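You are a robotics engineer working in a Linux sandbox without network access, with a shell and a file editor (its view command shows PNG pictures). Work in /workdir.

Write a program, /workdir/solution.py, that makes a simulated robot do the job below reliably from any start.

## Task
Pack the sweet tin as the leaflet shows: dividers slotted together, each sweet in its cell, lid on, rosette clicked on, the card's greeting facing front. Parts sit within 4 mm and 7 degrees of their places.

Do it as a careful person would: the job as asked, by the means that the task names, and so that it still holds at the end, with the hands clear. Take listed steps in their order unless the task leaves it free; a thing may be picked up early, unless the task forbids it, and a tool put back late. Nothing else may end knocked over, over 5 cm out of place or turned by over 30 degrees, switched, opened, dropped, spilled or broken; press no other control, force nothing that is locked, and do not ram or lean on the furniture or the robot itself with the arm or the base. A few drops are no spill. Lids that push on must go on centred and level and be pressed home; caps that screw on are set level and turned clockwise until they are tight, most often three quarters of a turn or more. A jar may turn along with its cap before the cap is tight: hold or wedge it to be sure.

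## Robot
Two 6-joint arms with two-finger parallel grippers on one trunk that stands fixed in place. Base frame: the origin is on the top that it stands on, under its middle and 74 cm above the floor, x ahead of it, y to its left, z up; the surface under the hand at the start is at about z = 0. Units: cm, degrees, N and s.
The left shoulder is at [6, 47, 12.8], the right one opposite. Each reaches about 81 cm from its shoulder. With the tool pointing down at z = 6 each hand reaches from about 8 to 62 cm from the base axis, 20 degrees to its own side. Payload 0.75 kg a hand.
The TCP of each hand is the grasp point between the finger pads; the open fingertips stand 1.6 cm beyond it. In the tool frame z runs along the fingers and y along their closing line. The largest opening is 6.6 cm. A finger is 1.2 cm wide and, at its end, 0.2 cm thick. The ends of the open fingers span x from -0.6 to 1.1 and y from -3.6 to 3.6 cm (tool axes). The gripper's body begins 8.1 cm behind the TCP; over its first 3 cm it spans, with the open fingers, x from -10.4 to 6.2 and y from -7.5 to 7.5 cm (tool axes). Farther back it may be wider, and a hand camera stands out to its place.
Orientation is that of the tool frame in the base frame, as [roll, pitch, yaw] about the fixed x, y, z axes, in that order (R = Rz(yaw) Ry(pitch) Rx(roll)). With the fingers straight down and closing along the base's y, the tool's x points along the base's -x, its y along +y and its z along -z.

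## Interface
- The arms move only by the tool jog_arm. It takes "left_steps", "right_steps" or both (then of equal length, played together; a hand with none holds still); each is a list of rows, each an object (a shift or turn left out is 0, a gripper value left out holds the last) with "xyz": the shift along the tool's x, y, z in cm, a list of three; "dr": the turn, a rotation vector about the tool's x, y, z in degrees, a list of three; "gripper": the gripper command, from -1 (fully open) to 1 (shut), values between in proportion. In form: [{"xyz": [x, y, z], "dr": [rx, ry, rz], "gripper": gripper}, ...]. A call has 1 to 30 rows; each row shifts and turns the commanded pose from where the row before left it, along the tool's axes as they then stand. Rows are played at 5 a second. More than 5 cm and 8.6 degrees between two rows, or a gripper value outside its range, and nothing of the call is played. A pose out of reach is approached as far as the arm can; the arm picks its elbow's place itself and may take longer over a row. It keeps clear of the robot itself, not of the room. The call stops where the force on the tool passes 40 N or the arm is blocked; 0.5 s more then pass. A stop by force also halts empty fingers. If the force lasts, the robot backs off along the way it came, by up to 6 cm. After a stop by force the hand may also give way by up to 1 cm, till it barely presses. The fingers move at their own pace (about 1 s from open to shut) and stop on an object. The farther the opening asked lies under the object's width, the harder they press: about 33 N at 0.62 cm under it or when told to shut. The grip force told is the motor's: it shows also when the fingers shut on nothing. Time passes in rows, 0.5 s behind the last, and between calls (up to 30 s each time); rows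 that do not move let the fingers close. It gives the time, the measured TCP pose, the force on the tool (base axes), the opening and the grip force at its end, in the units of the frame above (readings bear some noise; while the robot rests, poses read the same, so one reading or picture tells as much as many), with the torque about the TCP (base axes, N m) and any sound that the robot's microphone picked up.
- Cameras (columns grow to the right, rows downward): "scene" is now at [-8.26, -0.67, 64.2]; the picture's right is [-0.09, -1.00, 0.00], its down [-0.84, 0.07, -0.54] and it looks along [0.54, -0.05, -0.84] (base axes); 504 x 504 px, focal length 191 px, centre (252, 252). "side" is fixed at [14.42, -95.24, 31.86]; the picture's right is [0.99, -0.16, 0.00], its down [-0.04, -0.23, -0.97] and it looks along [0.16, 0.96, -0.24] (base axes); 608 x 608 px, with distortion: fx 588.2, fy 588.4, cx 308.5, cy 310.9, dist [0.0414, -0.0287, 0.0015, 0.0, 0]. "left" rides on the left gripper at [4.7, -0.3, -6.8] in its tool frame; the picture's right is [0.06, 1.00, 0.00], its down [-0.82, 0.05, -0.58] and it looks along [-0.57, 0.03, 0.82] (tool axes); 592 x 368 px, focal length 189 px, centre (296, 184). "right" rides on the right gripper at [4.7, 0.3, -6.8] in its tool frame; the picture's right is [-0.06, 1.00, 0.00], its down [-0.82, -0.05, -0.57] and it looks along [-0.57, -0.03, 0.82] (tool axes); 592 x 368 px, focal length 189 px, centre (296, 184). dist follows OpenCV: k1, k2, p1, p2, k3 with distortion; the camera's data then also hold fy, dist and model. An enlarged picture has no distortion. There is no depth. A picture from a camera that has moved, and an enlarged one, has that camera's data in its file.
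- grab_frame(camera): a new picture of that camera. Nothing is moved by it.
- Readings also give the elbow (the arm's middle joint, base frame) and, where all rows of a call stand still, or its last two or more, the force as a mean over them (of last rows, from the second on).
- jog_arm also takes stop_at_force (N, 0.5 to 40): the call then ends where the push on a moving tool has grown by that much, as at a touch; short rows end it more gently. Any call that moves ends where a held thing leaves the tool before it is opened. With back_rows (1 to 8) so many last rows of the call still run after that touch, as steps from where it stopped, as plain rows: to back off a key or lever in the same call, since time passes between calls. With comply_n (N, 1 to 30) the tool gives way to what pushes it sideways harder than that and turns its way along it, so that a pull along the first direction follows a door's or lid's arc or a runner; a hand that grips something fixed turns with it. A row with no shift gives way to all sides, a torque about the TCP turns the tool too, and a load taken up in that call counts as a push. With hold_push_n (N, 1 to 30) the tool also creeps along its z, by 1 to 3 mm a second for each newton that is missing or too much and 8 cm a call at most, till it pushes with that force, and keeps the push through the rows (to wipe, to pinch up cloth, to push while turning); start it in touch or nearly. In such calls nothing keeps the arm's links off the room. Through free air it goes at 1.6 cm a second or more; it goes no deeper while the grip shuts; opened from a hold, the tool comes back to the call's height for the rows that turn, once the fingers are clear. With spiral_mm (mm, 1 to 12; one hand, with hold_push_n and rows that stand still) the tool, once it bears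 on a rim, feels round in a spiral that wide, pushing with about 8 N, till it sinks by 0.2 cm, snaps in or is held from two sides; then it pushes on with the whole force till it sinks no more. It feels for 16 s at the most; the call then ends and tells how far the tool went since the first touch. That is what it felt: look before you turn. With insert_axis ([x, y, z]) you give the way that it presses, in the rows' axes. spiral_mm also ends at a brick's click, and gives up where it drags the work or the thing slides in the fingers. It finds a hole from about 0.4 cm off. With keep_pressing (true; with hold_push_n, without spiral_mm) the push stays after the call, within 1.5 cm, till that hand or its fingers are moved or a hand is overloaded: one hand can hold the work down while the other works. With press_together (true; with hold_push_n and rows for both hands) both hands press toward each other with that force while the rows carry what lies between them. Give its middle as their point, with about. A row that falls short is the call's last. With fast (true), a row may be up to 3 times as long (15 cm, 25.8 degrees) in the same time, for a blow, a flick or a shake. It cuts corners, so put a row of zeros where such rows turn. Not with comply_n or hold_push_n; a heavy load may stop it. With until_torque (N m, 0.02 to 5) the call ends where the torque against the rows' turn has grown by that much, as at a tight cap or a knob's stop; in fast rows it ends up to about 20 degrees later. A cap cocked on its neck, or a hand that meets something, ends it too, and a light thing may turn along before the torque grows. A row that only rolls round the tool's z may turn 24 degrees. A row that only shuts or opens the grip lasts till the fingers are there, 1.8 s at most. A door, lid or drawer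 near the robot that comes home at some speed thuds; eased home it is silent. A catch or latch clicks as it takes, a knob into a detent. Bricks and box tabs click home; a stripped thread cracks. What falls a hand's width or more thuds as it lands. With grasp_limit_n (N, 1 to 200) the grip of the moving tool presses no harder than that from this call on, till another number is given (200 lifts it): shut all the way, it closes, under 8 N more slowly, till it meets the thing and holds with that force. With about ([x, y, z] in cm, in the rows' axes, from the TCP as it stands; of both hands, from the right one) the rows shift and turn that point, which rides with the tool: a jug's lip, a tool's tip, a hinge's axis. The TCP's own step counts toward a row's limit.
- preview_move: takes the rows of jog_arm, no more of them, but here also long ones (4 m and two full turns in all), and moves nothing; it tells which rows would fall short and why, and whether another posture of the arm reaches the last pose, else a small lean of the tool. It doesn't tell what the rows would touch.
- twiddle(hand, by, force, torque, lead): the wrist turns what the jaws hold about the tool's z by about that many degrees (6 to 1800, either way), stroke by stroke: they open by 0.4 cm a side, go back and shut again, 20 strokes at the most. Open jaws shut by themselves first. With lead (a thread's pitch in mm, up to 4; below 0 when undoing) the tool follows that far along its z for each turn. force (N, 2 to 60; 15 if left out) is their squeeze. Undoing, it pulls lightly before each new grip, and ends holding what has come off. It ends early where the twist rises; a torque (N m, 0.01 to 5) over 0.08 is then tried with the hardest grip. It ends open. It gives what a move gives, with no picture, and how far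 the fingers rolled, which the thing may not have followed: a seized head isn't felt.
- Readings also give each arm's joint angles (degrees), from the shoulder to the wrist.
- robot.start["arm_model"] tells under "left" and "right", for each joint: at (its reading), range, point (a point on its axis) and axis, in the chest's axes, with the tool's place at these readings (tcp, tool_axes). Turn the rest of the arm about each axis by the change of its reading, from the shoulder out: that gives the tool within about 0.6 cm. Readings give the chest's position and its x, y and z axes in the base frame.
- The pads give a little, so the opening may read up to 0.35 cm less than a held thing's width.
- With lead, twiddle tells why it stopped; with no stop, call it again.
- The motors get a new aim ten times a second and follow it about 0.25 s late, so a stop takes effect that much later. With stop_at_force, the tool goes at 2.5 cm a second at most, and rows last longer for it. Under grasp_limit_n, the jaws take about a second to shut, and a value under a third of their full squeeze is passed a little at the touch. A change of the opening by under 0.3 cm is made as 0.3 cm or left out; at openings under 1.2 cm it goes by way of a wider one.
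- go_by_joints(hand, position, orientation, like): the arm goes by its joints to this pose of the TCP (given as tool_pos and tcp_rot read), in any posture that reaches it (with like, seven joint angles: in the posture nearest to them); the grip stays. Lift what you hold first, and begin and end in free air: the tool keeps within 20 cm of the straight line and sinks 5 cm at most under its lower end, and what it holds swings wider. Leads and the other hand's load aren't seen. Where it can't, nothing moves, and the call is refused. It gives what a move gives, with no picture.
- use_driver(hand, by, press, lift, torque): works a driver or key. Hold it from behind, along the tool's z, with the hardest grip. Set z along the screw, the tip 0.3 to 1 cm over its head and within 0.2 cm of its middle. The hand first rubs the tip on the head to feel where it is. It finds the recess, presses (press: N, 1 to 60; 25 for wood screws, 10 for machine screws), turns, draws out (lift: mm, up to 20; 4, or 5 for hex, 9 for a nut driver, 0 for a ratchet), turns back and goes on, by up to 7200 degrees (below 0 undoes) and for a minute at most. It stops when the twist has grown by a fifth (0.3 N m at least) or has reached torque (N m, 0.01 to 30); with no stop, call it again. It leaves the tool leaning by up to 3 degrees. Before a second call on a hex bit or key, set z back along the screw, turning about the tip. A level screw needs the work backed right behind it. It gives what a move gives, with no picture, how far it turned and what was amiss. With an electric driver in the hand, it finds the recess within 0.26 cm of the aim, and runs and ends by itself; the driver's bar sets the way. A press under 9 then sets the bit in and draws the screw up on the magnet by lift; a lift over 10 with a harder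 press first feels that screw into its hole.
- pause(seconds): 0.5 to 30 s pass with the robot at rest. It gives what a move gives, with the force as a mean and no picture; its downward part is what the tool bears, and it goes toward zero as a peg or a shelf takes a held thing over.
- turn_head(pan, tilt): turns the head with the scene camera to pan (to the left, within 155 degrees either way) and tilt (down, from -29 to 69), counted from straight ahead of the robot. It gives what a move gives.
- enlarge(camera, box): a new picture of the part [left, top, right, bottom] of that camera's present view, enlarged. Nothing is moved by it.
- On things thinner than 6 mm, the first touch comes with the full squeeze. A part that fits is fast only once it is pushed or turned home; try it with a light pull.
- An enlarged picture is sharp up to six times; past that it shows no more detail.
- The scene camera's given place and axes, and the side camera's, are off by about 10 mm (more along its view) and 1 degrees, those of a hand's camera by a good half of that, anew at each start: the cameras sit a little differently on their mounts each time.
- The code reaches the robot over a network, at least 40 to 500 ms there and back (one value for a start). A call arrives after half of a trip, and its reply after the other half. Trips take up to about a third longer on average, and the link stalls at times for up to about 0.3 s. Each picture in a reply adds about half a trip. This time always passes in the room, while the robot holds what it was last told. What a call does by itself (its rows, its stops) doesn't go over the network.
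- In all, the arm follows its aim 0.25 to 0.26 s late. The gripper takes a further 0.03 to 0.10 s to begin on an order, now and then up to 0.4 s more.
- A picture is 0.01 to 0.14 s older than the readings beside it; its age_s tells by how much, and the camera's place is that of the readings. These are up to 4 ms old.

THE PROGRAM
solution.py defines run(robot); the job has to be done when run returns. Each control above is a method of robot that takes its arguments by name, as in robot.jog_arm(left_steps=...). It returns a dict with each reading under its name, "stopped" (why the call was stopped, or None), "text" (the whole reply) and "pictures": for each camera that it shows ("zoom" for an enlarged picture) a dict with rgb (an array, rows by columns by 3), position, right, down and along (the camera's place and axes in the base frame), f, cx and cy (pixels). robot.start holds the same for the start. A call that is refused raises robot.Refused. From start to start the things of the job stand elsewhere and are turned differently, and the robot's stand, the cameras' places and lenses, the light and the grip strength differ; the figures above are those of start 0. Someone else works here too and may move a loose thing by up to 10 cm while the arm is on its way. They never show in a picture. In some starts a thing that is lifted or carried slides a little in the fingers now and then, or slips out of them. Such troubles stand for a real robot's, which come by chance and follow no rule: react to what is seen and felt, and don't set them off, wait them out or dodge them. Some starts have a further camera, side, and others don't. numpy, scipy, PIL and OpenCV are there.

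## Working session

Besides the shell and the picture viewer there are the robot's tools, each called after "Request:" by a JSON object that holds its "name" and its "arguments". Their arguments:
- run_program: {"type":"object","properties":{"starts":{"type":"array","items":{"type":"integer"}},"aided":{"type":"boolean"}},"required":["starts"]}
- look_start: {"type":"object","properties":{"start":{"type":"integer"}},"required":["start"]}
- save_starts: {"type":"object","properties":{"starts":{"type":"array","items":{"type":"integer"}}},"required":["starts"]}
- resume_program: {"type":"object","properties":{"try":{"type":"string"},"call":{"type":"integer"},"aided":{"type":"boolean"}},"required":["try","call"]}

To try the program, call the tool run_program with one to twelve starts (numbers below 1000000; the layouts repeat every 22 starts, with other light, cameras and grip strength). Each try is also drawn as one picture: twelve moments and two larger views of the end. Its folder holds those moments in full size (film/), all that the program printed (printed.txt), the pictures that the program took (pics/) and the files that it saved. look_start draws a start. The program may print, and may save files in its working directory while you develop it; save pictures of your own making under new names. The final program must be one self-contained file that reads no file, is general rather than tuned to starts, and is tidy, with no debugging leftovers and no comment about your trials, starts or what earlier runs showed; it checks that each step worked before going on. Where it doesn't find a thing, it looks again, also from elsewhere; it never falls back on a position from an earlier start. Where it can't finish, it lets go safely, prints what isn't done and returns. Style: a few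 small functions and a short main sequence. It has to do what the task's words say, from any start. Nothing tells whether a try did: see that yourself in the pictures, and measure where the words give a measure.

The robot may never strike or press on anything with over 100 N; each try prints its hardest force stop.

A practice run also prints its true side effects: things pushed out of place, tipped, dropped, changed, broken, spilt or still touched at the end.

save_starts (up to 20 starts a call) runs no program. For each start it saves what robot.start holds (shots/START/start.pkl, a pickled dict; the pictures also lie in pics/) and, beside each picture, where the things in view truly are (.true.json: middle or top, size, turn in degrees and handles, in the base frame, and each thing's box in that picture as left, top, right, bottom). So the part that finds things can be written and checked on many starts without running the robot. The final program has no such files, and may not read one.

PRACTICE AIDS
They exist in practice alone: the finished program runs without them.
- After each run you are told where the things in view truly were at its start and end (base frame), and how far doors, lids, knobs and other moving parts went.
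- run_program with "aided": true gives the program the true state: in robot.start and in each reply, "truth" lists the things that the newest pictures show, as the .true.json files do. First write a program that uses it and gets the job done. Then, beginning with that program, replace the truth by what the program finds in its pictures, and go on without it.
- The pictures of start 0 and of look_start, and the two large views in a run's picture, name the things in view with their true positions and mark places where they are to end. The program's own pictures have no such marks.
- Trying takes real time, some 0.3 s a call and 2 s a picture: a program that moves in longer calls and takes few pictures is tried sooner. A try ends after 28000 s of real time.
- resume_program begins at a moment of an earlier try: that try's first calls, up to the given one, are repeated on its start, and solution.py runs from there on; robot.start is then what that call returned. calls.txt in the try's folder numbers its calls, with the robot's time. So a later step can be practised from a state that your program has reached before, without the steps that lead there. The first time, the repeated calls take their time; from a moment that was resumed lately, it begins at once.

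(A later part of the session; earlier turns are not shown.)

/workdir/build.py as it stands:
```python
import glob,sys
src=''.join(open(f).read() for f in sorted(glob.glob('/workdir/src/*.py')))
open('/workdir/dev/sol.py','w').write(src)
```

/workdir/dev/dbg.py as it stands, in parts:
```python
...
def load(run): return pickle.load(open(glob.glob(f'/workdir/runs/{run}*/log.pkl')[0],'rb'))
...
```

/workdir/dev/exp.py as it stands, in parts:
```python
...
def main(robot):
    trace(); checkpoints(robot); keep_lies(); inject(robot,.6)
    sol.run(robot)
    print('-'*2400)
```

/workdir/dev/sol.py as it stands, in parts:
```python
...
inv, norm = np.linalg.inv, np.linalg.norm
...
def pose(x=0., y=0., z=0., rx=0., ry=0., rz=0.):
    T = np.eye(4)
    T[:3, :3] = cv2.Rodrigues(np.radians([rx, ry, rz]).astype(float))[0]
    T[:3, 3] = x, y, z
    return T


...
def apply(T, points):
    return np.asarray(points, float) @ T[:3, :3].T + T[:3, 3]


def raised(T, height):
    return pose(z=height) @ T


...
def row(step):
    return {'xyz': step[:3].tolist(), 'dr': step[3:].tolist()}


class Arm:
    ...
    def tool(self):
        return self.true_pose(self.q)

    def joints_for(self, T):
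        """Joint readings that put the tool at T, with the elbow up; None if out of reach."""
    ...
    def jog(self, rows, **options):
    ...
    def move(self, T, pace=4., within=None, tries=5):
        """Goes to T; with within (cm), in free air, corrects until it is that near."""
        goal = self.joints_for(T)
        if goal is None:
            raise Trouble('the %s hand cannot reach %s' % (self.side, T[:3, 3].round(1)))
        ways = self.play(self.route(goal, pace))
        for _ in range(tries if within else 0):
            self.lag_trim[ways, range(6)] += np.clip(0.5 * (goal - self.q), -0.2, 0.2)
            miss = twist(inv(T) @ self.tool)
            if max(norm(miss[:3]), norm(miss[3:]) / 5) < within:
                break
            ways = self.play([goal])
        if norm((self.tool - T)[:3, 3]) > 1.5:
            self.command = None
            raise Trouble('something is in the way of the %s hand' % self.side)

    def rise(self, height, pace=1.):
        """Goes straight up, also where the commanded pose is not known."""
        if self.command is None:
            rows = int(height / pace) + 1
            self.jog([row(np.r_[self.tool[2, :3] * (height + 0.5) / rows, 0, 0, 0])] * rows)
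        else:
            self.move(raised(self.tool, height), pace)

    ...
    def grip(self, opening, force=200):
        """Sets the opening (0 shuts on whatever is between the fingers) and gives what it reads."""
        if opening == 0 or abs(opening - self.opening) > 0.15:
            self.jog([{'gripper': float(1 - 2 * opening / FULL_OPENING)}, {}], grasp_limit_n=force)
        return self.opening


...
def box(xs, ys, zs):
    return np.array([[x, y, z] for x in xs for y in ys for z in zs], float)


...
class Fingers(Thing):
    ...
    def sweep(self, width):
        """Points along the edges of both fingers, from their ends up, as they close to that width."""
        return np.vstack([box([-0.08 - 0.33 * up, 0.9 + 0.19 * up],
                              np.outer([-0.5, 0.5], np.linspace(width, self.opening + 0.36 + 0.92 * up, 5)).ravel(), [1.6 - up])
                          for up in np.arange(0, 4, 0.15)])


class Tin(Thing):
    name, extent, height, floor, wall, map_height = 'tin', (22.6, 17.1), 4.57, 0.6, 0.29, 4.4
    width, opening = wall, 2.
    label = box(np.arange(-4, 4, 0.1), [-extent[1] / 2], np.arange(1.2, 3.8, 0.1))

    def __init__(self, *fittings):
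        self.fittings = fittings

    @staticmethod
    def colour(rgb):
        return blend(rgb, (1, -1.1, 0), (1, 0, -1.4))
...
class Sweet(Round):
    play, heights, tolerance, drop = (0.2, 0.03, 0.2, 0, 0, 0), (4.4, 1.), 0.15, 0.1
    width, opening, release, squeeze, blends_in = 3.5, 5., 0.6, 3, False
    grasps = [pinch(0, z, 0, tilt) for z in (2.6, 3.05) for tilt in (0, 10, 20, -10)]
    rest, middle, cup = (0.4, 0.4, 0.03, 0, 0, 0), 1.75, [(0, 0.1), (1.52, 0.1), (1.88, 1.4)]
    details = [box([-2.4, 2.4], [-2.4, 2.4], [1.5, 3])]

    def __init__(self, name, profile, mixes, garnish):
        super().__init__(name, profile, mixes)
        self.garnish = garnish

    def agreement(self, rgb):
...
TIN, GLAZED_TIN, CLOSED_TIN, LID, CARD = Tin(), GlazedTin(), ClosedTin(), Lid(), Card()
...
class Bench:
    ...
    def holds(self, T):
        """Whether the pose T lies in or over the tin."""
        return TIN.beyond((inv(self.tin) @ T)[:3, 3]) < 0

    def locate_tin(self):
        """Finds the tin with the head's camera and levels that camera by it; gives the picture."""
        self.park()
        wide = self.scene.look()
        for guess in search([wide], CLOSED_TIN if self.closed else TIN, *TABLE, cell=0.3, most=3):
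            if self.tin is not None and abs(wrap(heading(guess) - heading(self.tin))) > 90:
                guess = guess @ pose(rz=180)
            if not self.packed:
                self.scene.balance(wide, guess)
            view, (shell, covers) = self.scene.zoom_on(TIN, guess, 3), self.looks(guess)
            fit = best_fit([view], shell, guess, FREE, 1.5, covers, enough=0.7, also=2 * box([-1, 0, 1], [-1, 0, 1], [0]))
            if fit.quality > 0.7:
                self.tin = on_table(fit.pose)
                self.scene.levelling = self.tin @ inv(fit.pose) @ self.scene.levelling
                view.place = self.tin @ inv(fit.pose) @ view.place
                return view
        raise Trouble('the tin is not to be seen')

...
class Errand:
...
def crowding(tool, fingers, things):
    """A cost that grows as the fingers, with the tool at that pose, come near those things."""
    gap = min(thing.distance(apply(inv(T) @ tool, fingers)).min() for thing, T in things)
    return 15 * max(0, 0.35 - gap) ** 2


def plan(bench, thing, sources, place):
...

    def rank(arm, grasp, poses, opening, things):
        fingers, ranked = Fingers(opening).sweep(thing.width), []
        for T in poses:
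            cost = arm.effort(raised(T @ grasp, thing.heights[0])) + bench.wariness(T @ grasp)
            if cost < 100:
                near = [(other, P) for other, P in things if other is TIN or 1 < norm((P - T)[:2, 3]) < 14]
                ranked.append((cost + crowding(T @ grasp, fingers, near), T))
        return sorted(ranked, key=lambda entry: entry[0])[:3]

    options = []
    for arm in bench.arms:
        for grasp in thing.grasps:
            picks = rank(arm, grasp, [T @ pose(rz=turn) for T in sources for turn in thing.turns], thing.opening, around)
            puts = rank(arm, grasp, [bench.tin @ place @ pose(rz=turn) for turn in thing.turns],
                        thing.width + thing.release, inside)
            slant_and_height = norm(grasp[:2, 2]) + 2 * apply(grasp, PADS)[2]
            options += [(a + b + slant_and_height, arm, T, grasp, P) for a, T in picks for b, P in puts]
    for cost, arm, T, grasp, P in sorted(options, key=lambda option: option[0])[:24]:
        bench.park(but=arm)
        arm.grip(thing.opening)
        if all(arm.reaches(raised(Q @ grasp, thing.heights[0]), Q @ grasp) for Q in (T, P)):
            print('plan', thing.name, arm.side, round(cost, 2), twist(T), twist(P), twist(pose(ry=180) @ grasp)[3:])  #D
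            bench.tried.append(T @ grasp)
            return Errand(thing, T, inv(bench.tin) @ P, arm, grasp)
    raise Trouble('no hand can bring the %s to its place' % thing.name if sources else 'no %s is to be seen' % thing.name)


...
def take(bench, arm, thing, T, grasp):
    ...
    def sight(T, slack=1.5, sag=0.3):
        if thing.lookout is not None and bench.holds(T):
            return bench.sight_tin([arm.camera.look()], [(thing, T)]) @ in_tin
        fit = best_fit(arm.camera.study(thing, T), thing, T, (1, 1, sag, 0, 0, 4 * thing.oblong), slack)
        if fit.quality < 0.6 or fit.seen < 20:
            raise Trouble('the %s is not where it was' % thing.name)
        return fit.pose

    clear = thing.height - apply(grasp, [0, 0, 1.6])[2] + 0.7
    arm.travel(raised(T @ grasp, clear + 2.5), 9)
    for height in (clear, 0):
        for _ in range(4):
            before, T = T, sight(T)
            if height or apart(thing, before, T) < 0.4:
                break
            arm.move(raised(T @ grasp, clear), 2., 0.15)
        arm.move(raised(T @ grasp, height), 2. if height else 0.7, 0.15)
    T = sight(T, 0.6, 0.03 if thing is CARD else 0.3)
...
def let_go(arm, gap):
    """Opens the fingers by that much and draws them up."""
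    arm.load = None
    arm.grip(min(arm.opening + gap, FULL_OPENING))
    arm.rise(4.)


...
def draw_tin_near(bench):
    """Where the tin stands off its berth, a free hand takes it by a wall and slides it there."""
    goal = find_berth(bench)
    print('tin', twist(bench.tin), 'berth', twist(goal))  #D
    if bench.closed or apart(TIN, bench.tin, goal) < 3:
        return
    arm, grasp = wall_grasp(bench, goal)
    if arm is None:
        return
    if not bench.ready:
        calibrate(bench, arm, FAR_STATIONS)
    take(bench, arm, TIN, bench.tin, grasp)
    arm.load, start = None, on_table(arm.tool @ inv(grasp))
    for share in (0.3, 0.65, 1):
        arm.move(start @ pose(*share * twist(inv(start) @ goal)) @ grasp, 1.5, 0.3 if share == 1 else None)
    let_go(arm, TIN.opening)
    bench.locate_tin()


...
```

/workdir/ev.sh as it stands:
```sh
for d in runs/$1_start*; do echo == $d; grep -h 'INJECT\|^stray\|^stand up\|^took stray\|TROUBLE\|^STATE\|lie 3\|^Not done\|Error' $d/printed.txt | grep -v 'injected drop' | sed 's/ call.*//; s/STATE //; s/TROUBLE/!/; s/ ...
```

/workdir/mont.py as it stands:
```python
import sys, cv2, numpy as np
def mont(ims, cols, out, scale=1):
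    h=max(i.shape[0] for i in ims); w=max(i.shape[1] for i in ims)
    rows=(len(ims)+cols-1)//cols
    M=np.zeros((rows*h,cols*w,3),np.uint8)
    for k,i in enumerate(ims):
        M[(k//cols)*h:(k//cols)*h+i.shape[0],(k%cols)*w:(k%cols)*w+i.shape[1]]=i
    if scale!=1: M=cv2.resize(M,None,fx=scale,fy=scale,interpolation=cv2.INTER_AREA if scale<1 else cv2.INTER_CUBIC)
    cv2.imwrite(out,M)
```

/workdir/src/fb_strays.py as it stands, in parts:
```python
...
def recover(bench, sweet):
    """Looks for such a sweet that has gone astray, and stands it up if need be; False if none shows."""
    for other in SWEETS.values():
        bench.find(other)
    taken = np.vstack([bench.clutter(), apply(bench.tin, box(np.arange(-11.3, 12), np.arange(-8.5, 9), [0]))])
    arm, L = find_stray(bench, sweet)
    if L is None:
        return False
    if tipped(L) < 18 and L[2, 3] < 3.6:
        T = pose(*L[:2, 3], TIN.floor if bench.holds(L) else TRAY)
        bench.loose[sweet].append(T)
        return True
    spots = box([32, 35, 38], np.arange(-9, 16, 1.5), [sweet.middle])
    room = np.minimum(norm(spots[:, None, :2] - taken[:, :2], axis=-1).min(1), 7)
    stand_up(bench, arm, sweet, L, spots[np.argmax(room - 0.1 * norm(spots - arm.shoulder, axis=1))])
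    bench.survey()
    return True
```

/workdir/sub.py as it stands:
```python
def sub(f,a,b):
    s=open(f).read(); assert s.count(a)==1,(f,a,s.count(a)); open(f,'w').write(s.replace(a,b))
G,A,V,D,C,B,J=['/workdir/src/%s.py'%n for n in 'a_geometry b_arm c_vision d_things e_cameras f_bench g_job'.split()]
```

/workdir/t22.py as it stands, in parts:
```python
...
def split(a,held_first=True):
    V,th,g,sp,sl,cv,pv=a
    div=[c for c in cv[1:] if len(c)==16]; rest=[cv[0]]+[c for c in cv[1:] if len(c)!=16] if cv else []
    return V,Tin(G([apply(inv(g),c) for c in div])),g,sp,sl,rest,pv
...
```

View /workdir/runs/038_start61/film.png

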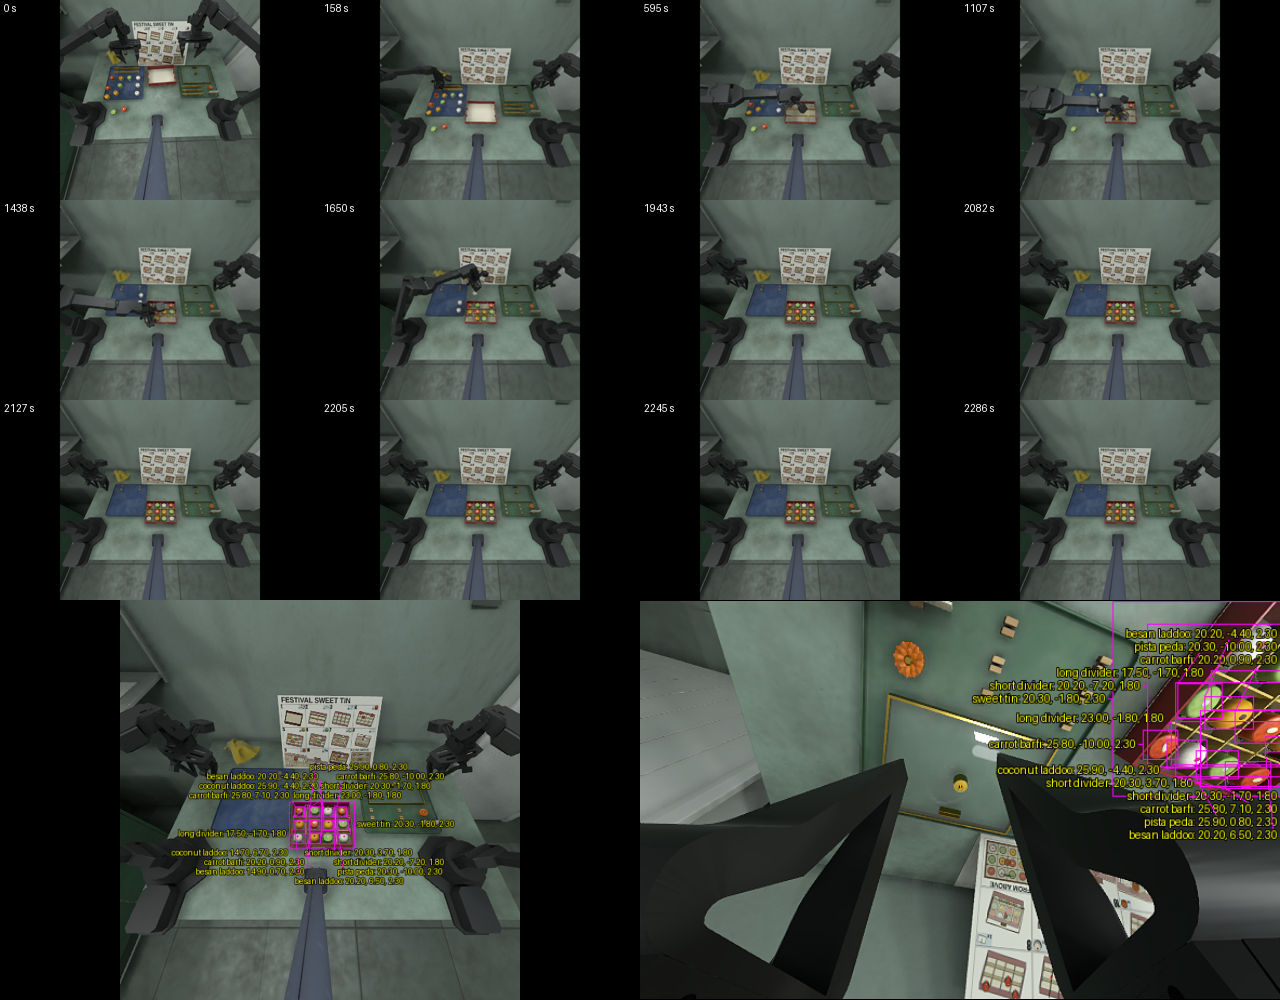

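```bash
cd /workdir; grep -v '^\s*$' runs/038_start61/printed.txt | awk '/^recheck/{f=1} f' | grep -v '^  #.*scene' | cut -c1-200 | head -90; bash ev.sh 038 2500 | sed -n 5,6p
```

```text
recheck carrot barfi True [-0.44 -0.48 -0.  ]
plan carrot barfi left 7.17 [  25.81    7.52    0.6    -0.     -0.   -135.96] [  25.81    7.52    0.6    -0.     -0.   -135.96] [ 0. 20.  0.]
  #586 tin q0.88 w0.84 n271 d [-0.02 -0.15  0.01  0.14  0.09  0.53]
  #587 carrot barfi q0.92 w0.90 n300 d [-0.45 -0.39 -0.1  -0.   -0.    0.  ]
inspect carrot barfi 0.92 [0.9  0.91] [-0.45 -0.39 -0.1  -0.   -0.    0.  ]
  #588 carrot barfi q1.00 w0.84 n31 d [-0.03 -0.02 -0.    0.    0.    0.  ]
recheck carrot barfi True [-0.03 -0.02 -0.  ]
  #589 carrot barfi q1.00 w0.88 n33 d [-0.1  -0.12 -0.   -0.   -0.    0.  ]
recheck carrot barfi True [-0.1  -0.12 -0.  ]
  #590 besan laddoo q0.95 w0.84 n40 d [-0.01  0.09 -0.   -0.   -0.    0.  ]
recheck besan laddoo True [-0.01  0.09 -0.  ]
  #591 besan laddoo q0.92 w0.80 n38 d [ 0.01  0.04 -0.    0.    0.   -0.  ]
recheck besan laddoo True [ 0.01  0.04 -0.  ]
  #592 besan laddoo q0.87 w0.79 n45 d [ 0.42 -0.15  0.01  0.   -0.   -0.  ]
recheck besan laddoo True [ 0.42 -0.15  0.01]
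plan besan laddoo left 6.96 [ 14.55   2.18   0.6    0.     0.   -45.44] [ 14.55   2.18   0.6    0.     0.   -45.44] [ 0. 20.  0.]
  #593 tin q0.85 w0.75 n430 d [-0.01  0.03  0.02  0.03 -0.12 -0.3 ]
  #594 besan laddoo q0.97 w0.95 n287 d [ 0.35 -0.16 -0.14  0.    0.   -0.  ]
inspect besan laddoo 0.97 [0.96 0.95] [ 0.35 -0.16 -0.14  0.    0.   -0.  ]
  #595 pista peda q1.00 w0.83 n31 d [ 0.22 -0.08 -0.01  0.    0.   -0.  ]
recheck pista peda True [ 0.22 -0.08 -0.01]
  #596 pista peda q0.83 w0.67 n29 d [-0.08 -0.02 -0.01 -0.    0.   -0.  ]
recheck pista peda True [-0.08 -0.02 -0.01]
  #597 pista peda q1.00 w0.88 n33 d [-0.14 -0.22 -0.   -0.    0.   -0.  ]
recheck pista peda True [-0.14 -0.22 -0.  ]
  #598 coconut laddoo q1.00 w0.84 n32 d [ 0.13  0.11 -0.01 -0.    0.   -0.  ]
recheck coconut laddoo True [ 0.13  0.11 -0.01]
  #599 coconut laddoo q0.92 w0.70 n24 d [-0.14  0.19 -0.   -0.   -0.   -0.  ]
recheck coconut laddoo True [-0.14  0.19 -0.  ]
  #600 coconut laddoo q0.92 w0.82 n39 d [ 0.03 -0.15  0.    0.   -0.    0.  ]
recheck coconut laddoo True [ 0.03 -0.15  0.  ]
STATE s15 call 1175 time 1853.7
  #624 lie 1 11.7
  #625 lie 1 11.4
  #626 lie 1 1.5
  #627 lie 1 2.1
  #628 lie 1 11.7
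patches [24.6  7.9  5.1] 13 11.7; [24.3  8.1  5.3] 17 11.4; [13.7  7.1  5.6] 150 1.5; [12.1  0.3  3.3] 108 2.1; [25.1  8.   4. ] 9 11.7;
  #629 lie 3 7.8
stray carrot barfi 3 [25.62  8.2   2.4 ] 3.0 [-0.02 -0.04  1.  ] 7.8
plan carrot barfi left 9.36 [ 25.62   8.2    0.6    0.     0.   -60.  ] [  25.66    7.57    0.6    -0.     -0.   -135.74] [ 0. 20.  0.]
  #630 carrot barfi q0.89 w0.81 n249 d [ 0.02 -0.02 -0.08  0.    0.    0.  ]
  #631 carrot barfi q0.88 w0.85 n275 d [-0.03 -0.01  0.03  0.   -0.    0.  ]
TROUBLE the left arm fell short: stopped in row 4 (left hand): the force on the tool passed its limit at 42 N (the readings are from after the stop); the commanded pose is now the measured one
  #632 tin q0.84 w0.76 n668 d [ 0.04  0.37  0.47 -0.78 -0.62  1.53]
tin [ 19.96  -0.66   0.    -0.    -0.   -91.46] berth [ 20.   -0.6   0.    0.    0.  -90. ]
  #664 lie 1 11.5
  #665 lie 1 11.5
  #666 lie 1 11.2
  #667 lie 1 1.5
patches [24.9  7.8  4.3] 12 11.5; [25.2  8.   3.5] 9 11.5; [24.3  7.8  5.4] 8 11.2; [13.5  7.   5.6] 150 1.5;
  #668 lie 3 8.5
stray carrot barfi 3 [25.71  8.1   2.48] 10.0 [-0.11  0.14  0.98] 8.5
plan carrot barfi left 9.64 [ 25.71   8.1    0.6    0.     0.   -45.  ] [  25.67    7.45    0.6    -0.     -0.   -136.46] [ 0. 10.  0.]
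  #669 carrot barfi q0.97 w0.95 n229 d [-0.05  0.01 -0.06  0.    0.    0.  ]
  #670 carrot barfi q0.99 w0.96 n213 d [-0.02 -0.05  0.    0.   -0.    0.  ]
TROUBLE the left arm fell short: stopped in row 3 (left hand): the force on the tool passed its limit at 42 N (the readings are from after the stop); the commanded pose is now the measured one
  #671 tin q0.79 w0.66 n625 d [ 0.22  0.99 -0.55  0.91  0.23 -0.83]
tin [ 20.29  -0.52   0.    -0.    -0.   -90.83] berth [ 20.   -0.4   0.    0.    0.  -90. ]
  #702 lie 1 11.6
  #703 lie 1 1.6
  #704 lie 1 2.0
  #705 lie 1 1.8
  #706 lie 1 11.4
patches [24.6  8.1  5.4] 12 11.6; [13.7  7.1  5.8] 150 1.6; [12.4  0.4  2.4] 107 2.0; [12.1  5.3  4.9] 117 1.8; [24.7  8.1  5.1] 11 11.4;
TROUBLE something is in the way of the left hand
  #707 tin q0.78 w0.65 n647 d [-0.11  0.69 -0.02  0.06 -0.06  2.13]
tin [ 20.3   -0.52   0.    -0.    -0.   -90.87] berth [ 20.   -0.4   0.    0.    0.  -90. ]
  #738 lie 1 11.6
  #739 lie 1 1.6
  #740 lie 1 2.4
  #741 lie 1 11.4
patches [24.7  8.1  5.1] 15 11.6; [13.9  7.2  5.3] 151 1.6; [12.2  0.1  3.2] 105 2.4; [24.6  8.   5.1] 9 11.4;
TROUBLE something is in the way of the left hand
  #742 tin q0.78 w0.64 n646 d [-0.11  0.7  -0.01  0.01  0.01  2.13]
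tin [ 20.3   -0.52   0.    -0.    -0.   -90.87] berth [ 20.   -0.4   0.    0.    0.  -90. ]
  #774 lie 1 11.5
  #775 lie 1 2.2
  #776 lie 1 11.3
  #777 lie 1 1.6
  #778 lie 1 1.6
patches [24.9  8.1  4.5] 7 11.5; [12.7  0.1  2.5] 109 2.2; [24.5  8.1  5.5] 14 11.3; [12.   5.3  4.8] 114 1.6; [13.7  7.1  5.7] 153 1.6;
TROUBLE something is in the way of the left hand
  #779 tin q0.78 w0.64 n649 d [-0.12  0.69  0.02 -0.    0.01  2.14]
tin [ 20.3   -0.52   0.    -0.    -0.   -90.86] berth [ 20.   -0.4   0.    0.    0.  -90. ]
  #809 lie 1 11.6
  #810 lie 1 1.8
  #811 lie 1 1.6
  #812 lie 1 1.8
  #813 lie 1 11.3
s0|s1|! the long divider does not go in|s2|s3|s4|s5|DROP R [14.5 8.3 0. ]| #198|stray R 3 [12.61 5.29 2.41] 87.0 3.6|stand up 3.57 [-3.67 27.84 14.7 ] [0. 0. 1.1] 61.0 [35. 4.5 1.75]|took 3.98| #238|stray R 3 [12.72 5.4 2.44] 95.0 4.1|stand up 4.75 [-1.96 14.91 14.91] [0. 0. 1.1] 81.0 [35. 4.5 1.75]|took 3.89| #279|stray R 3 [12.84 5.4 2.43] 95.0 3.9|stand up 4.69 [-1.96 14.91 14.91] [0. 0. 1.1] 81.0 [35. 4.5 1.75]|took 3.91| #319|stray R 3 [12.8 5.38 2.46] 93.0 4.1|stand up 4.53 [-1.96 14.91 14.91] [0. 0. 1.1] 82.0 [35. 4.5 1.75]|took 3.73|s6| #404|stray R 3 [12.76 5.33 2.5 ] 92.0 4.2|stand up 4.31 [-1.96 14.91 14.91] [0. 0. 1.1] 80.0 [35. 4.5 1.75]|took 3.68| #444|stray R 3 [12.74 5.51 2.56] 93.0 4.3|stand up 4.92 [ -0. -0. 165.] [0. 0. 1.1] 83.0 [35. 4.5 1.75]|took 3.38| #485|stray R 3 [35.5 3.65 1.92] 94.0 6.3|stand up 1.1 [ 7.33 27.35 -29.4 ] [ 0. -0. -0.] 32.0 [35. -6. 1.75]|took 3.61|s7|! stopped in row 12 the held thing left the tool|s8|DROP Y [15.2 -5. 0. ]|s9|DROP Y [25.2 21.4 0.4]|s10| #749|stray Y 3 [18.79 7.83 4.82] 28.0 1.5|! no Y is to be seen| #819|stray Y 3 [18.72 7.86 4.76] 44.0 1.4|! no Y is to be seen| #855|stray Y 3 [20.25 6.57 1.4 ] 144.0 0.5|! no Y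 is to be seen| #891|stray Y 3 [18.67 7.68 4.62] 36.0 1.3|! no Y is to be seen|Not done, as no Y is to be seen: besan laddoo, G, pista peda, pista peda, W, coconut laddoo, coconut|
```

```bash
cd /workdir; cat > /tmp/a.py <<'E'
import sys; sys.path.insert(0,'/workdir/dev')
from dbg import *
log=load('038_start61')
print(len(log))
for i in range(1176,1300):
    k,a,r,_=log[i]
    if k in('jog_arm','go_by_joints') and isinstance(r,dict):
        s='left' if ('left_steps' in a or a.get('hand')=='left') else 'right'
        print(i,k,s,len(a.get(s+'_steps',[])),r[s+'_tool_pos'],r[s+'_tcp_rot'],r[s+'_ft_force'],r[s+'_grip_width'],r[s+'_joint angles'],(r['stopped'] or '')[:30])
E
python /tmp/a.py | cut -c1-200
```

```text
1452
1176 jog_arm left 17 [28.66, 35.22, 22.04] [174.8, 2.2, 156.0] [-3.5, 2.0, -3.0] 5.0 [31.7, -20.7, 0.0, 112.6, -5.4, 86.6, 8.0] 
1191 jog_arm left 2 [28.76, 35.16, 22.16] [175.0, 2.3, 156.1] [-0.3, -0.1, 0.4] 6.59 [31.6, -20.6, 0.0, 112.4, -5.3, 86.6, 8.1] 
1193 jog_arm left 30 [29.97, 7.52, 10.72] [-179.2, -5.2, 10.7] [2.2, -3.2, 0.9] 6.59 [61.0, 22.2, 0.0, 82.8, -5.4, 74.2, -106.9] 
1197 jog_arm left 22 [22.88, 10.57, 11.03] [175.0, 1.1, 110.1] [1.7, -3.0, 1.1] 6.59 [67.6, 10.8, 0.0, 99.2, -5.3, 68.8, -0.4] 
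1201 jog_arm left 22 [20.93, 3.22, 10.81] [-177.9, 4.6, -149.1] [0.7, -0.7, -1.3] 6.59 [73.3, 22.3, 0.0, 82.4, -5.1, 74.5, 105.4] 
1204 jog_arm left 2 [20.9, 3.21, 10.86] [-177.9, 4.6, -149.1] [1.1, -1.9, -0.4] 5.0 [73.3, 22.2, 0.0, 82.3, -5.1, 74.5, 105.4] 
1207 jog_arm left 21 [26.41, 5.77, 8.08] [175.2, -19.1, 117.3] [-0.1, -0.2, -1.1] 5.0 [65.4, 38.0, 0.0, 63.3, -4.0, 97.9, 1.9] 
1210 jog_arm left 6 [26.44, 5.77, 5.57] [175.2, -19.1, 116.9] [3.2, -6.8, -0.3] 5.0 [65.4, 39.3, 0.0, 65.9, -4.0, 94.1, 1.8] 
1213 jog_arm left 8 [26.44, 5.73, 5.54] [174.9, -17.4, 117.9] [0.4, -3.8, 19.3] 5.0 [65.4, 38.2, 0.0, 67.7, -4.1, 91.8, 3.0] 
1214 jog_arm left 5 [26.45, 5.73, 5.55] [174.8, -17.0, 117.8] [-4.8, 7.1, 15.5] 4.98 [65.5, 37.9, 0.0, 68.1, -4.2, 91.3, 3.0] 
1215 jog_arm left 5 [26.43, 5.72, 5.53] [174.8, -17.0, 117.8] [-6.6, 9.8, 15.8] 5.0 [65.5, 37.9, 0.0, 68.1, -4.2, 91.3, 3.0] 
1216 jog_arm left 5 [26.46, 5.7, 5.53] [174.9, -17.1, 117.8] [-5.5, 10.0, 16.7] 5.0 [65.4, 38.0, 0.0, 67.8, -4.2, 91.5, 3.0] 
1217 jog_arm left 5 [26.47, 5.69, 5.53] [174.9, -17.1, 117.7] [-6.4, 8.9, 18.8] 5.0 [65.4, 38.1, 0.0, 67.8, -4.2, 91.5, 2.9] 
1218 jog_arm left 5 [26.45, 5.71, 5.54] [174.8, -17.2, 117.7] [-3.2, 6.9, -1.8] 5.0 [65.5, 38.1, 0.0, 67.8, -4.2, 91.6, 2.9] stopped in row 4 (left hand): 
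1219 jog_arm left 2 [26.18, 5.55, 5.58] [175.2, -17.1, 117.4] [-0.8, -3.7, 2.1] 5.78 [65.7, 38.0, 0.0, 67.8, -3.9, 91.6, 2.9] 
1220 jog_arm left 7 [25.95, 5.9, 10.5] [174.9, -19.0, 118.1] [-0.6, 1.4, -4.4] 5.8 [65.8, 36.3, 0.0, 61.7, -3.9, 101.3, 2.9] 
1221 go_by_joints left 0 [26.02, 5.62, 10.46] [175.2, -18.1, 117.6] [1.8, -6.3, 3.0] 5.8 [65.8, 36.2, 0.0, 61.7, -3.8, 100.5, 2.5] 
1222 jog_arm left 14 [28.92, 35.22, 22.12] [175.0, 2.3, 156.3] [-2.1, 1.4, -0.9] 5.8 [31.3, -20.3, 0.0, 112.2, -5.3, 86.6, 7.9] 
1246 jog_arm left 2 [29.05, 35.02, 22.05] [175.1, 2.4, 155.7] [-0.2, 0.0, 1.4] 6.59 [31.4, -20.0, 0.0, 112.1, -5.1, 86.2, 7.4] 
1248 jog_arm left 30 [30.12, 7.29, 10.13] [-178.9, -4.6, 10.1] [1.4, -1.8, -0.9] 6.59 [60.8, 23.3, 0.0, 82.1, -5.0, 74.1, -107.8] 
1252 jog_arm left 5 [30.2, 7.01, 10.9] [-179.6, -4.6, 9.8] [-1.1, 0.4, 1.0] 6.59 [60.7, 23.0, 0.0, 81.0, -4.7, 74.8, -108.3] 
1253 jog_arm left 22 [23.26, 10.36, 11.05] [175.1, 1.9, 110.1] [0.2, -0.1, 0.0] 6.59 [67.1, 10.9, 0.0, 98.9, -5.2, 68.2, -0.9] 
1257 jog_arm left 22 [21.22, 2.74, 10.22] [-178.2, 4.6, -149.4] [1.9, -9.6, 1.1] 6.59 [73.1, 23.8, 0.0, 81.2, -5.1, 74.4, 104.9] 
1260 jog_arm left 2 [21.21, 2.89, 10.21] [-178.1, 4.6, -149.4] [0.9, -2.8, -2.6] 5.0 [73.0, 23.5, 0.0, 81.7, -5.0, 74.1, 104.9] 
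1263 jog_arm left 19 [26.68, 5.89, 7.55] [175.9, -8.4, 130.2] [1.3, -3.1, -0.9] 5.0 [64.1, 30.6, 0.0, 75.6, -1.9, 83.0, 14.4] 
1266 jog_arm left 6 [26.69, 5.94, 5.84] [176.0, -7.0, 130.6] [-1.0, 2.3, 7.5] 5.02 [64.2, 30.6, 0.0, 78.8, -2.1, 78.5, 15.1] 
1267 jog_arm left 5 [26.69, 5.91, 5.82] [175.6, -7.2, 130.5] [2.2, -4.3, 8.6] 5.02 [64.3, 30.8, 0.0, 78.5, -2.4, 78.8, 15.2] 
1268 jog_arm left 5 [26.67, 5.92, 5.83] [175.7, -7.2, 130.4] [-0.8, 3.3, 4.8] 5.02 [64.3, 30.8, 0.0, 78.6, -2.3, 78.8, 15.0] 
1269 jog_arm left 5 [26.65, 5.93, 5.82] [175.8, -7.3, 130.5] [-0.6, 1.4, 7.2] 5.02 [64.3, 30.8, 0.0, 78.6, -2.3, 78.8, 15.1] 
1270 jog_arm left 5 [26.61, 5.96, 5.81] [175.7, -7.4, 130.5] [1.3, -2.6, 9.8] 5.02 [64.3, 30.8, 0.0, 78.6, -2.3, 78.9, 15.1] 
1273 jog_arm left 8 [26.26, 5.59, 4.95] [176.4, -6.6, 130.5] [-3.9, 3.6, 12.2] 5.0 [64.7, 31.1, 0.0, 79.6, -1.8, 76.6, 15.4] 
1274 jog_arm left 5 [26.27, 5.61, 4.95] [176.4, -6.6, 130.1] [-5.0, 3.6, 8.2] 4.96 [64.7, 31.1, 0.0, 79.7, -1.8, 76.6, 15.1] 
1275 jog_arm left 5 [26.3, 5.57, 4.94] [176.3, -6.4, 130.9] [-3.5, 1.3, 13.9] 4.96 [64.7, 31.1, 0.0, 79.7, -1.9, 76.4, 15.8] 
1276 jog_arm left 5 [26.3, 5.58, 4.93] [176.3, -6.4, 130.5] [-2.0, 0.0, 17.2] 4.96 [64.7, 31.1, 0.0, 79.7, -1.9, 76.4, 15.6] 
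1277 jog_arm left 5 [26.28, 5.61, 4.93] [176.3, -6.6, 129.8] [-4.7, -0.2, 17.2] 4.96 [64.7, 31.1, 0.0, 79.7, -2.0, 76.5, 14.8] 
1278 jog_arm left 5 [26.3, 5.55, 4.9] [176.0, -6.2, 131.4] [-1.6, 2.9, -0.5] 5.0 [64.8, 31.1, 0.0, 79.8, -2.1, 76.3, 16.6] stopped in row 3 (left hand): 
1279 jog_arm left 2 [26.06, 5.3, 4.91] [176.5, -6.0, 131.2] [-0.6, -3.7, 1.2] 5.75 [65.0, 31.1, 0.0, 79.7, -1.7, 76.0, 16.5] 
1280 jog_arm left 7 [25.67, 5.63, 10.71] [175.7, -7.9, 131.4] [-0.4, 1.3, -4.7] 5.8 [65.4, 28.2, 0.0, 73.3, -1.8, 87.3, 16.7] 
1281 go_by_joints left 0 [25.89, 5.63, 10.72] [175.6, -7.5, 131.5] [0.6, -2.4, 4.5] 5.8 [65.2, 28.2, 0.0, 73.3, -2.0, 87.0, 16.7] 
1282 jog_arm left 15 [28.54, 35.59, 21.45] [174.7, 0.8, 156.2] [-3.6, 2.8, -1.9] 5.8 [31.2, -20.3, 0.0, 113.5, -5.4, 86.7, 7.6] 
```

```bash
cd /workdir; cat > /tmp/a.py <<'E'
import sys; sys.path.insert(0,'/workdir/dev')
from dbg import *
R=[]
for run in ['036_start0','036_start1','036_start25','036_start40','037_start46','037_start47','037_start57','037_start62','038_start48','038_start53','038_start69']:
    log=load(run); seq=[]; D=[]
    for i,(k,a,r,_) in enumerate(log):
        if k=='jog_arm' and isinstance(r,dict):
            s='left' if 'left_steps' in a else 'right'; n=len(a[s+'_steps'])
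            if n==5 and seq and seq[-1][0]==i-1: seq.append((i,np.array(r[s+'_tool_pos']),r[s+'_ft_force'][2])); continue
            if len(seq)>1: D.append((seq[0][0],len(seq),(seq[0][1]-seq[-1][1])[2],norm(seq[0][1]-seq[-1][1]),norm(seq[1][1]-seq[-1][1]),seq[-1][2],seq[-1][1][2]))
            seq=[(i,np.array(r[s+'_tool_pos']),r[s+'_ft_force'][2])]
    D=np.array(D); R.append(D)
    f=sorted(glob.glob(f'runs/{run}/state_s*.pkl'),key=lambda f:int(f.split('_s')[-1][:-4]))[-1]
    b=pickle.load(open(f,'rb'))[0]
    print(run,len(D),'dz',np.percentile(D[:,2],[0,5,95,100]),'first',np.percentile(D[:,3],[50,95,100]),'n6',(D[:,1]>=6).sum(),'fz',np.percentile(D[:,5],[0,5,95,100]),'trim',abs(b.arms[0].lag_trim).max(0),abs(b.arms[1].lag_trim).max())
E
python /tmp/a.py | cut -c1-250
```

```text
036_start0 51 dz [-2.89 -0.3   0.16  0.21] first [0.19 0.39 2.89] n6 7 fz [-4.9  -3.3   1.15  1.5 ] trim [0.1  0.27 0.41 0.15 0.25 0.17] 0.2624763280407379
036_start1 49 dz [-0.59 -0.28  0.14  0.25] first [0.17 0.35 0.62] n6 6 fz [-3.6  -2.48  1.4   6.7 ] trim [0.12 0.83 1.02 0.12 0.58 0.07] 0.2862013975754394
036_start25 61 dz [-1.44 -1.22  0.22  0.37] first [0.22 1.23 1.44] n6 6 fz [-3.1 -2.9  0.5  8.4] trim [0.1  0.24 0.29 0.43 0.23 0.28] 0.2506748240911798
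036_start40 73 dz [-0.62 -0.51  0.21  0.34] first [0.22 0.54 0.67] n6 13 fz [-4.7  -3.22  1.14  2.9 ] trim [0.26 0.46 0.44 0.4  0.29 0.5 ] 0.1996291518465732
037_start46 47 dz [-1.01 -0.44  0.23  1.04] first [0.18 0.83 1.04] n6 4 fz [-3.3  -2.8   1.22  2.2 ] trim [0.06 0.46 0.33 0.43 0.14 0.17] 0.44958822801461606
037_start47 28 dz [-0.21 -0.17  0.25  0.27] first [0.19 0.33 0.4 ] n6 2 fz [-3.1  -2.46  1.16  2.5 ] trim [0.1  0.36 0.16 0.12 0.25 0.11] 0.29813544599018726
037_start57 62 dz [-1.13 -0.41  0.33  0.61] first [0.26 0.65 1.14] n6 19 fz [-3.3  -2.6   1.49  6.4 ] trim [0.33 0.39 0.25 0.24 0.2  0.34] 0.581803992758006
037_start62 25 dz [-0.27 -0.26  0.19  0.27] first [0.21 0.3  0.36] n6 4 fz [-3.4  -3.24  0.78  0.8 ] trim [0.26 0.33 0.32 0.27 0.16 0.31] 0.2169824269994951
038_start48 39 dz [-3.24 -0.73  0.14  0.2 ] first [0.18 1.37 3.25] n6 2 fz [-4.9  -3.39  1.46  2.4 ] trim [0.14 0.42 0.41 0.29 0.07 0.32] 0.669658476160383
038_start53 44 dz [-0.28 -0.26  0.15  0.16] first [0.17 0.3  0.54] n6 3 fz [-5.3  -2.69  0.69  7.8 ] trim [0.28 0.07 0.22 0.16 0.34 0.16] 0.38022048875008063
038_start69 51 dz [-2.84 -0.79  0.19  0.2 ] first [0.21 0.81 2.86] n6 9 fz [-5.9  -2.85  1.85  2.8 ] trim [0.16 0.74 1.01 0.25 0.68 1.15] 0.3961613795977417
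```

```bash
cd /workdir; grep -v '^\s*$' runs/038_start48/printed.txt | grep -v '^  #.*\(scene\|lie\)' | grep -v '^patches\|^tin ' | tail -42 | cut -c1-170
```

```text
TROUBLE the fingers did not close on the besan laddoo
  #872 tin q0.72 w0.57 n718 d [-0.23  0.8  -0.01  0.04 -0.08 -0.08]
stray besan laddoo 3 [24.36 -3.17  2.45] 4.0 [-0.   -0.07  1.  ] 10.5
plan besan laddoo right 6.98 [24.36 -3.17  0.6   0.    0.   15.  ] [14.3   2.39  0.6   0.    0.   29.92] [ 0. -0.  0.]
  #917 besan laddoo q0.85 w0.77 n290 d [ 0.08 -0.11 -0.06 -0.   -0.    0.  ]
  #918 besan laddoo q0.86 w0.77 n287 d [ 0.04  0.02  0.03  0.   -0.    0.  ]
  #919 besan laddoo q0.87 w0.84 n262 d [-0.04 -0.01 -0.   -0.   -0.    0.  ]
took besan laddoo 2.55 [-0.16  0.02 -0.3  -0.24 -0.21  0.01]
TROUBLE the fingers did not close on the besan laddoo
  #920 tin q0.73 w0.57 n705 d [ 0.06  0.79  0.02 -0.04  0.06 -0.05]
stray besan laddoo 3 [24.36 -3.13  2.4 ] 6.0 [ 0.02 -0.09  1.  ] 10.2
plan besan laddoo right 7.03 [ 24.36  -3.13   0.6    0.     0.   135.  ] [14.29  2.39  0.6   0.    0.   29.95] [ 0. -0.  0.]
  #965 besan laddoo q0.84 w0.82 n294 d [-0.11 -0.04 -0.05 -0.   -0.   -0.  ]
  #966 besan laddoo q0.85 w0.83 n306 d [-0.01 -0.01  0.01  0.   -0.    0.  ]
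  #967 besan laddoo q0.89 w0.87 n256 d [-0.01  0.    0.01 -0.   -0.   -0.  ]
took besan laddoo 2.89 [-0.    0.04 -0.14 -0.06  0.13 -0.02]
TROUBLE the fingers did not close on the besan laddoo
  #968 tin q0.74 w0.57 n703 d [-0.24  0.81 -0.04  0.05 -0.1  -0.11]
stray besan laddoo 3 [24.42 -3.14  2.44] 2.0 [ 0.   -0.03  1.  ] 10.3
plan besan laddoo left 7.02 [ 24.42  -3.14   0.6    0.     0.   -60.  ] [ 14.31   2.4    0.6    0.     0.   -30.11] [ 0. -0.  0.]
  #1014 besan laddoo q0.83 w0.79 n293 d [ 0.04  0.05  0.01 -0.   -0.    0.  ]
  #1015 besan laddoo q0.82 w0.79 n253 d [ 0.07  0.04 -0.02 -0.    0.    0.  ]
  #1016 besan laddoo q0.85 w0.82 n230 d [ 0.01  0.03 -0.   -0.   -0.   -0.  ]
took besan laddoo 2.92 [-0.02 -0.01 -0.11  0.09 -0.14  0.03]
TROUBLE the fingers did not close on the besan laddoo
  #1017 tin q0.72 w0.57 n706 d [ 0.06  0.8   0.01  0.01 -0.01 -0.1 ]
stray besan laddoo 3 [24.43 -3.11  2.38] 7.0 [ 0.01 -0.13  0.99] 10.6
plan besan laddoo left 7.05 [ 24.43  -3.11   0.6    0.     0.   -30.  ] [ 14.31   2.4    0.6    0.     0.   -30.1 ] [ 0. -0.  0.]
  #1068 besan laddoo q0.83 w0.70 n291 d [ 0.11  0.   -0.02 -0.   -0.   -0.  ]
  #1069 besan laddoo q0.89 w0.85 n268 d [ 0.04  0.02  0.01  0.   -0.   -0.  ]
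  #1070 besan laddoo q0.89 w0.85 n252 d [ 0.04 -0.01  0.03 -0.   -0.   -0.  ]
took besan laddoo 2.52 [-0.03 -0.07 -0.32  0.28 -0.21  0.01]
TROUBLE the fingers did not close on the besan laddoo
  #1071 tin q0.70 w0.54 n705 d [-0.22  0.85 -0.09  0.13 -0.35 -0.3 ]
stray besan laddoo 3 [24.37 -3.24  2.35] 2.0 [ 0.04 -0.02  1.  ] 11.2
plan besan laddoo left 6.91 [  24.37   -3.24    0.6    -0.     -0.   -150.  ] [ 14.37   2.4    0.6    0.     0.   -30.3 ] [  0. -10.   0.]
  #1121 besan laddoo q0.89 w0.85 n230 d [-0.08  0.09 -0.    0.    0.    0.  ]
  #1122 besan laddoo q0.85 w0.81 n229 d [-0.05  0.02  0.04  0.   -0.    0.  ]
  #1123 besan laddoo q0.86 w0.81 n216 d [ 0.01  0.01 -0.04  0.   -0.    0.  ]
took besan laddoo 2.37 [ 0.04 -0.01 -0.39 -0.23 -0.07 -0.01]
TROUBLE the fingers did not close on the besan laddoo
Not done, as the fingers did not close on the besan laddoo: besan laddoo, pista peda, pista peda, pista peda, coconut laddoo, coconut laddoo, coconut laddoo, lid, rosette
```

```bash
cd /workdir; cp -r src src_038; cat > /tmp/e.py <<'E'
import sys; sys.path.insert(0,'/workdir')
from sub import *
F='/workdir/src/fb_strays.py'
sub(A,'''        """Goes to T; with within (cm), in free air, corrects until it is that near."""''','''        """Goes to T; with within (cm), corrects until it is that near or bears on something."""''')
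sub(A,'''        for _ in range(tries if within else 0):
            self.lag_trim''','''        for _ in range(tries if within else 0):
            if self.reply[self.side + '_ft_force'][2] > 5 and (self.tool - T)[2, 3] > 0.1:
                break
            self.lag_trim''')
sub(A,'''        """Goes straight up, also where the commanded pose is not known."""
        if self.command is None:
            rows = int(height / pace) + 1
            self.jog([row(np.r_[self.tool[2, :3] * (height + 0.5) / rows, 0, 0, 0])] * rows)
        else:
            self.move(raised(self.tool, height), pace)''','''        """Goes up, also where the commanded pose is not known; at full stretch it draws in as well."""
        T = raised(self.tool, height)
        for _ in range(15):
            if self.joints_for(raised(T, 0.5)) is None:
                T[:2, 3] += 0.01 * (self.shoulder - T[:3, 3])[:2]
        if self.command is None:
            rows = int(height / pace) + 1
            self.jog([row(np.r_[(inv(self.tool) @ raised(T, 0.5))[:3, 3] / rows, 0, 0, 0])] * rows)
        else:
            self.move(T, pace)''')
sub(B,'''    def locate_tin(self):''','''    def opening(self, thing, T):
        """How wide the fingers open round the thing at T: inside the tin, no wider than need be."""
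        return thing.width + thing.release if self.holds(T) else thing.opening

    def locate_tin(self):''')
sub(B,'''    def rank(arm, grasp, poses, opening, things):
        fingers, ranked = Fingers(opening).sweep(thing.width), []
''','''    def rank(arm, grasp, poses, things):
        ranked = []
''')
sub(B,'''                ranked.append((cost + crowding(T @ grasp, fingers, near), T))''','''                ranked.append((cost + crowding(T @ grasp, sweeps[bench.opening(thing, T)], near), T))''')
sub(B,'''    options = []
    for arm in bench.arms:
        for grasp in thing.grasps:
            picks = rank(arm, grasp, [T @ pose(rz=turn) for T in sources for turn in thing.turns], thing.opening, around)
            puts = rank(arm, grasp, [bench.tin @ place @ pose(rz=turn) for turn in thing.turns],
                        thing.width + thing.release, inside)
''','''    sweeps = {opening: Fingers(opening).sweep(thing.width) for opening in (thing.opening, thing.width + thing.release)}
    options = []
    for arm in bench.arms:
        for grasp in thing.grasps:
            picks = rank(arm, grasp, [T @ pose(rz=turn) for T in sources for turn in thing.turns], around)
            puts = rank(arm, grasp, [bench.tin @ place @ pose(rz=turn) for turn in thing.turns], inside)
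''')
sub(B,'''        arm.grip(thing.opening)
        if all(arm.reaches''','''        arm.grip(bench.opening(thing, T))
        if all(arm.reaches''')
sub(B,'''    arm.grip(thing.opening)
    in_tin = inv''','''    arm.grip(bench.opening(thing, T))
    in_tin = inv''')
sub(B,'''    clear = thing.height - apply(grasp, [0, 0, 1.6])[2] + 0.7
''','''    clear = max(thing.height, bench.holds(T) * TIN.height - T[2, 3]) - apply(grasp, [0, 0, 1.6])[2] + 0.7
''')
sub(D,"width, opening = wall, 2.","width, opening, release = wall, 2., 1.7")
sub(J,"let_go(arm, TIN.opening)","let_go(arm, TIN.release)")
sub(D,"for z in (2.6, 3.05)","for z in (2.6, 2.95)")
sub(F,"spots = box([32, 35, 38], np.arange(-9, 16, 1.5), [sweet.middle])","spots = box(np.arange(8, 37, 1.5), np.arange(-16, 24, 1.5), [sweet.middle])\n    spots = spots[(abs(spots[:, 0] - 25) < 15) & (norm(spots - arm.shoulder, axis=1) < 52)]")
E
python /tmp/e.py; python build.py; cat > dev/exp_inject.py < dev/exp.py; sed -i 's/; inject(robot,.6)//' dev/exp.py; tail -5 dev/exp.py; grep -n "spots" src/fb_strays.py
```

```text
    sol.lie=new
def main(robot):
    trace(); checkpoints(robot); keep_lies()
    sol.run(robot)
    print('-'*2400)
94:    spots = box(np.arange(8, 37, 1.5), np.arange(-16, 24, 1.5), [sweet.middle])
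95:    spots = spots[(abs(spots[:, 0] - 25) < 15) & (norm(spots - arm.shoulder, axis=1) < 52)]
96:    room = np.minimum(norm(spots[:, None, :2] - taken[:, :2], axis=-1).min(1), 7)
97:    stand_up(bench, arm, sweet, L, spots[np.argmax(room - 0.1 * norm(spots - arm.shoulder, axis=1))])
```

```bash
cd /workdir; cat > /tmp/e.py <<'E'
import sys; sys.path.insert(0,'/workdir')
from sub import *
F='/workdir/src/fb_strays.py'
sub(F,"spots = box(np.arange(8, 37, 1.5), np.arange(-16, 24, 1.5), [sweet.middle])\n    spots = spots[(abs(spots[:, 0] - 25) < 15) & (norm(spots - arm.shoulder, axis=1) < 52)]","spots = box(np.arange(12, 37, 1.5), np.arange(-18, 19, 1.5), [sweet.middle])\n    spots = spots[norm(spots - arm.shoulder, axis=1) < 53]")
E
python /tmp/e.py; python build.py; python -c "
import sys; sys.path.insert(0,'dev'); import exp"
```

```text
(no output)
```

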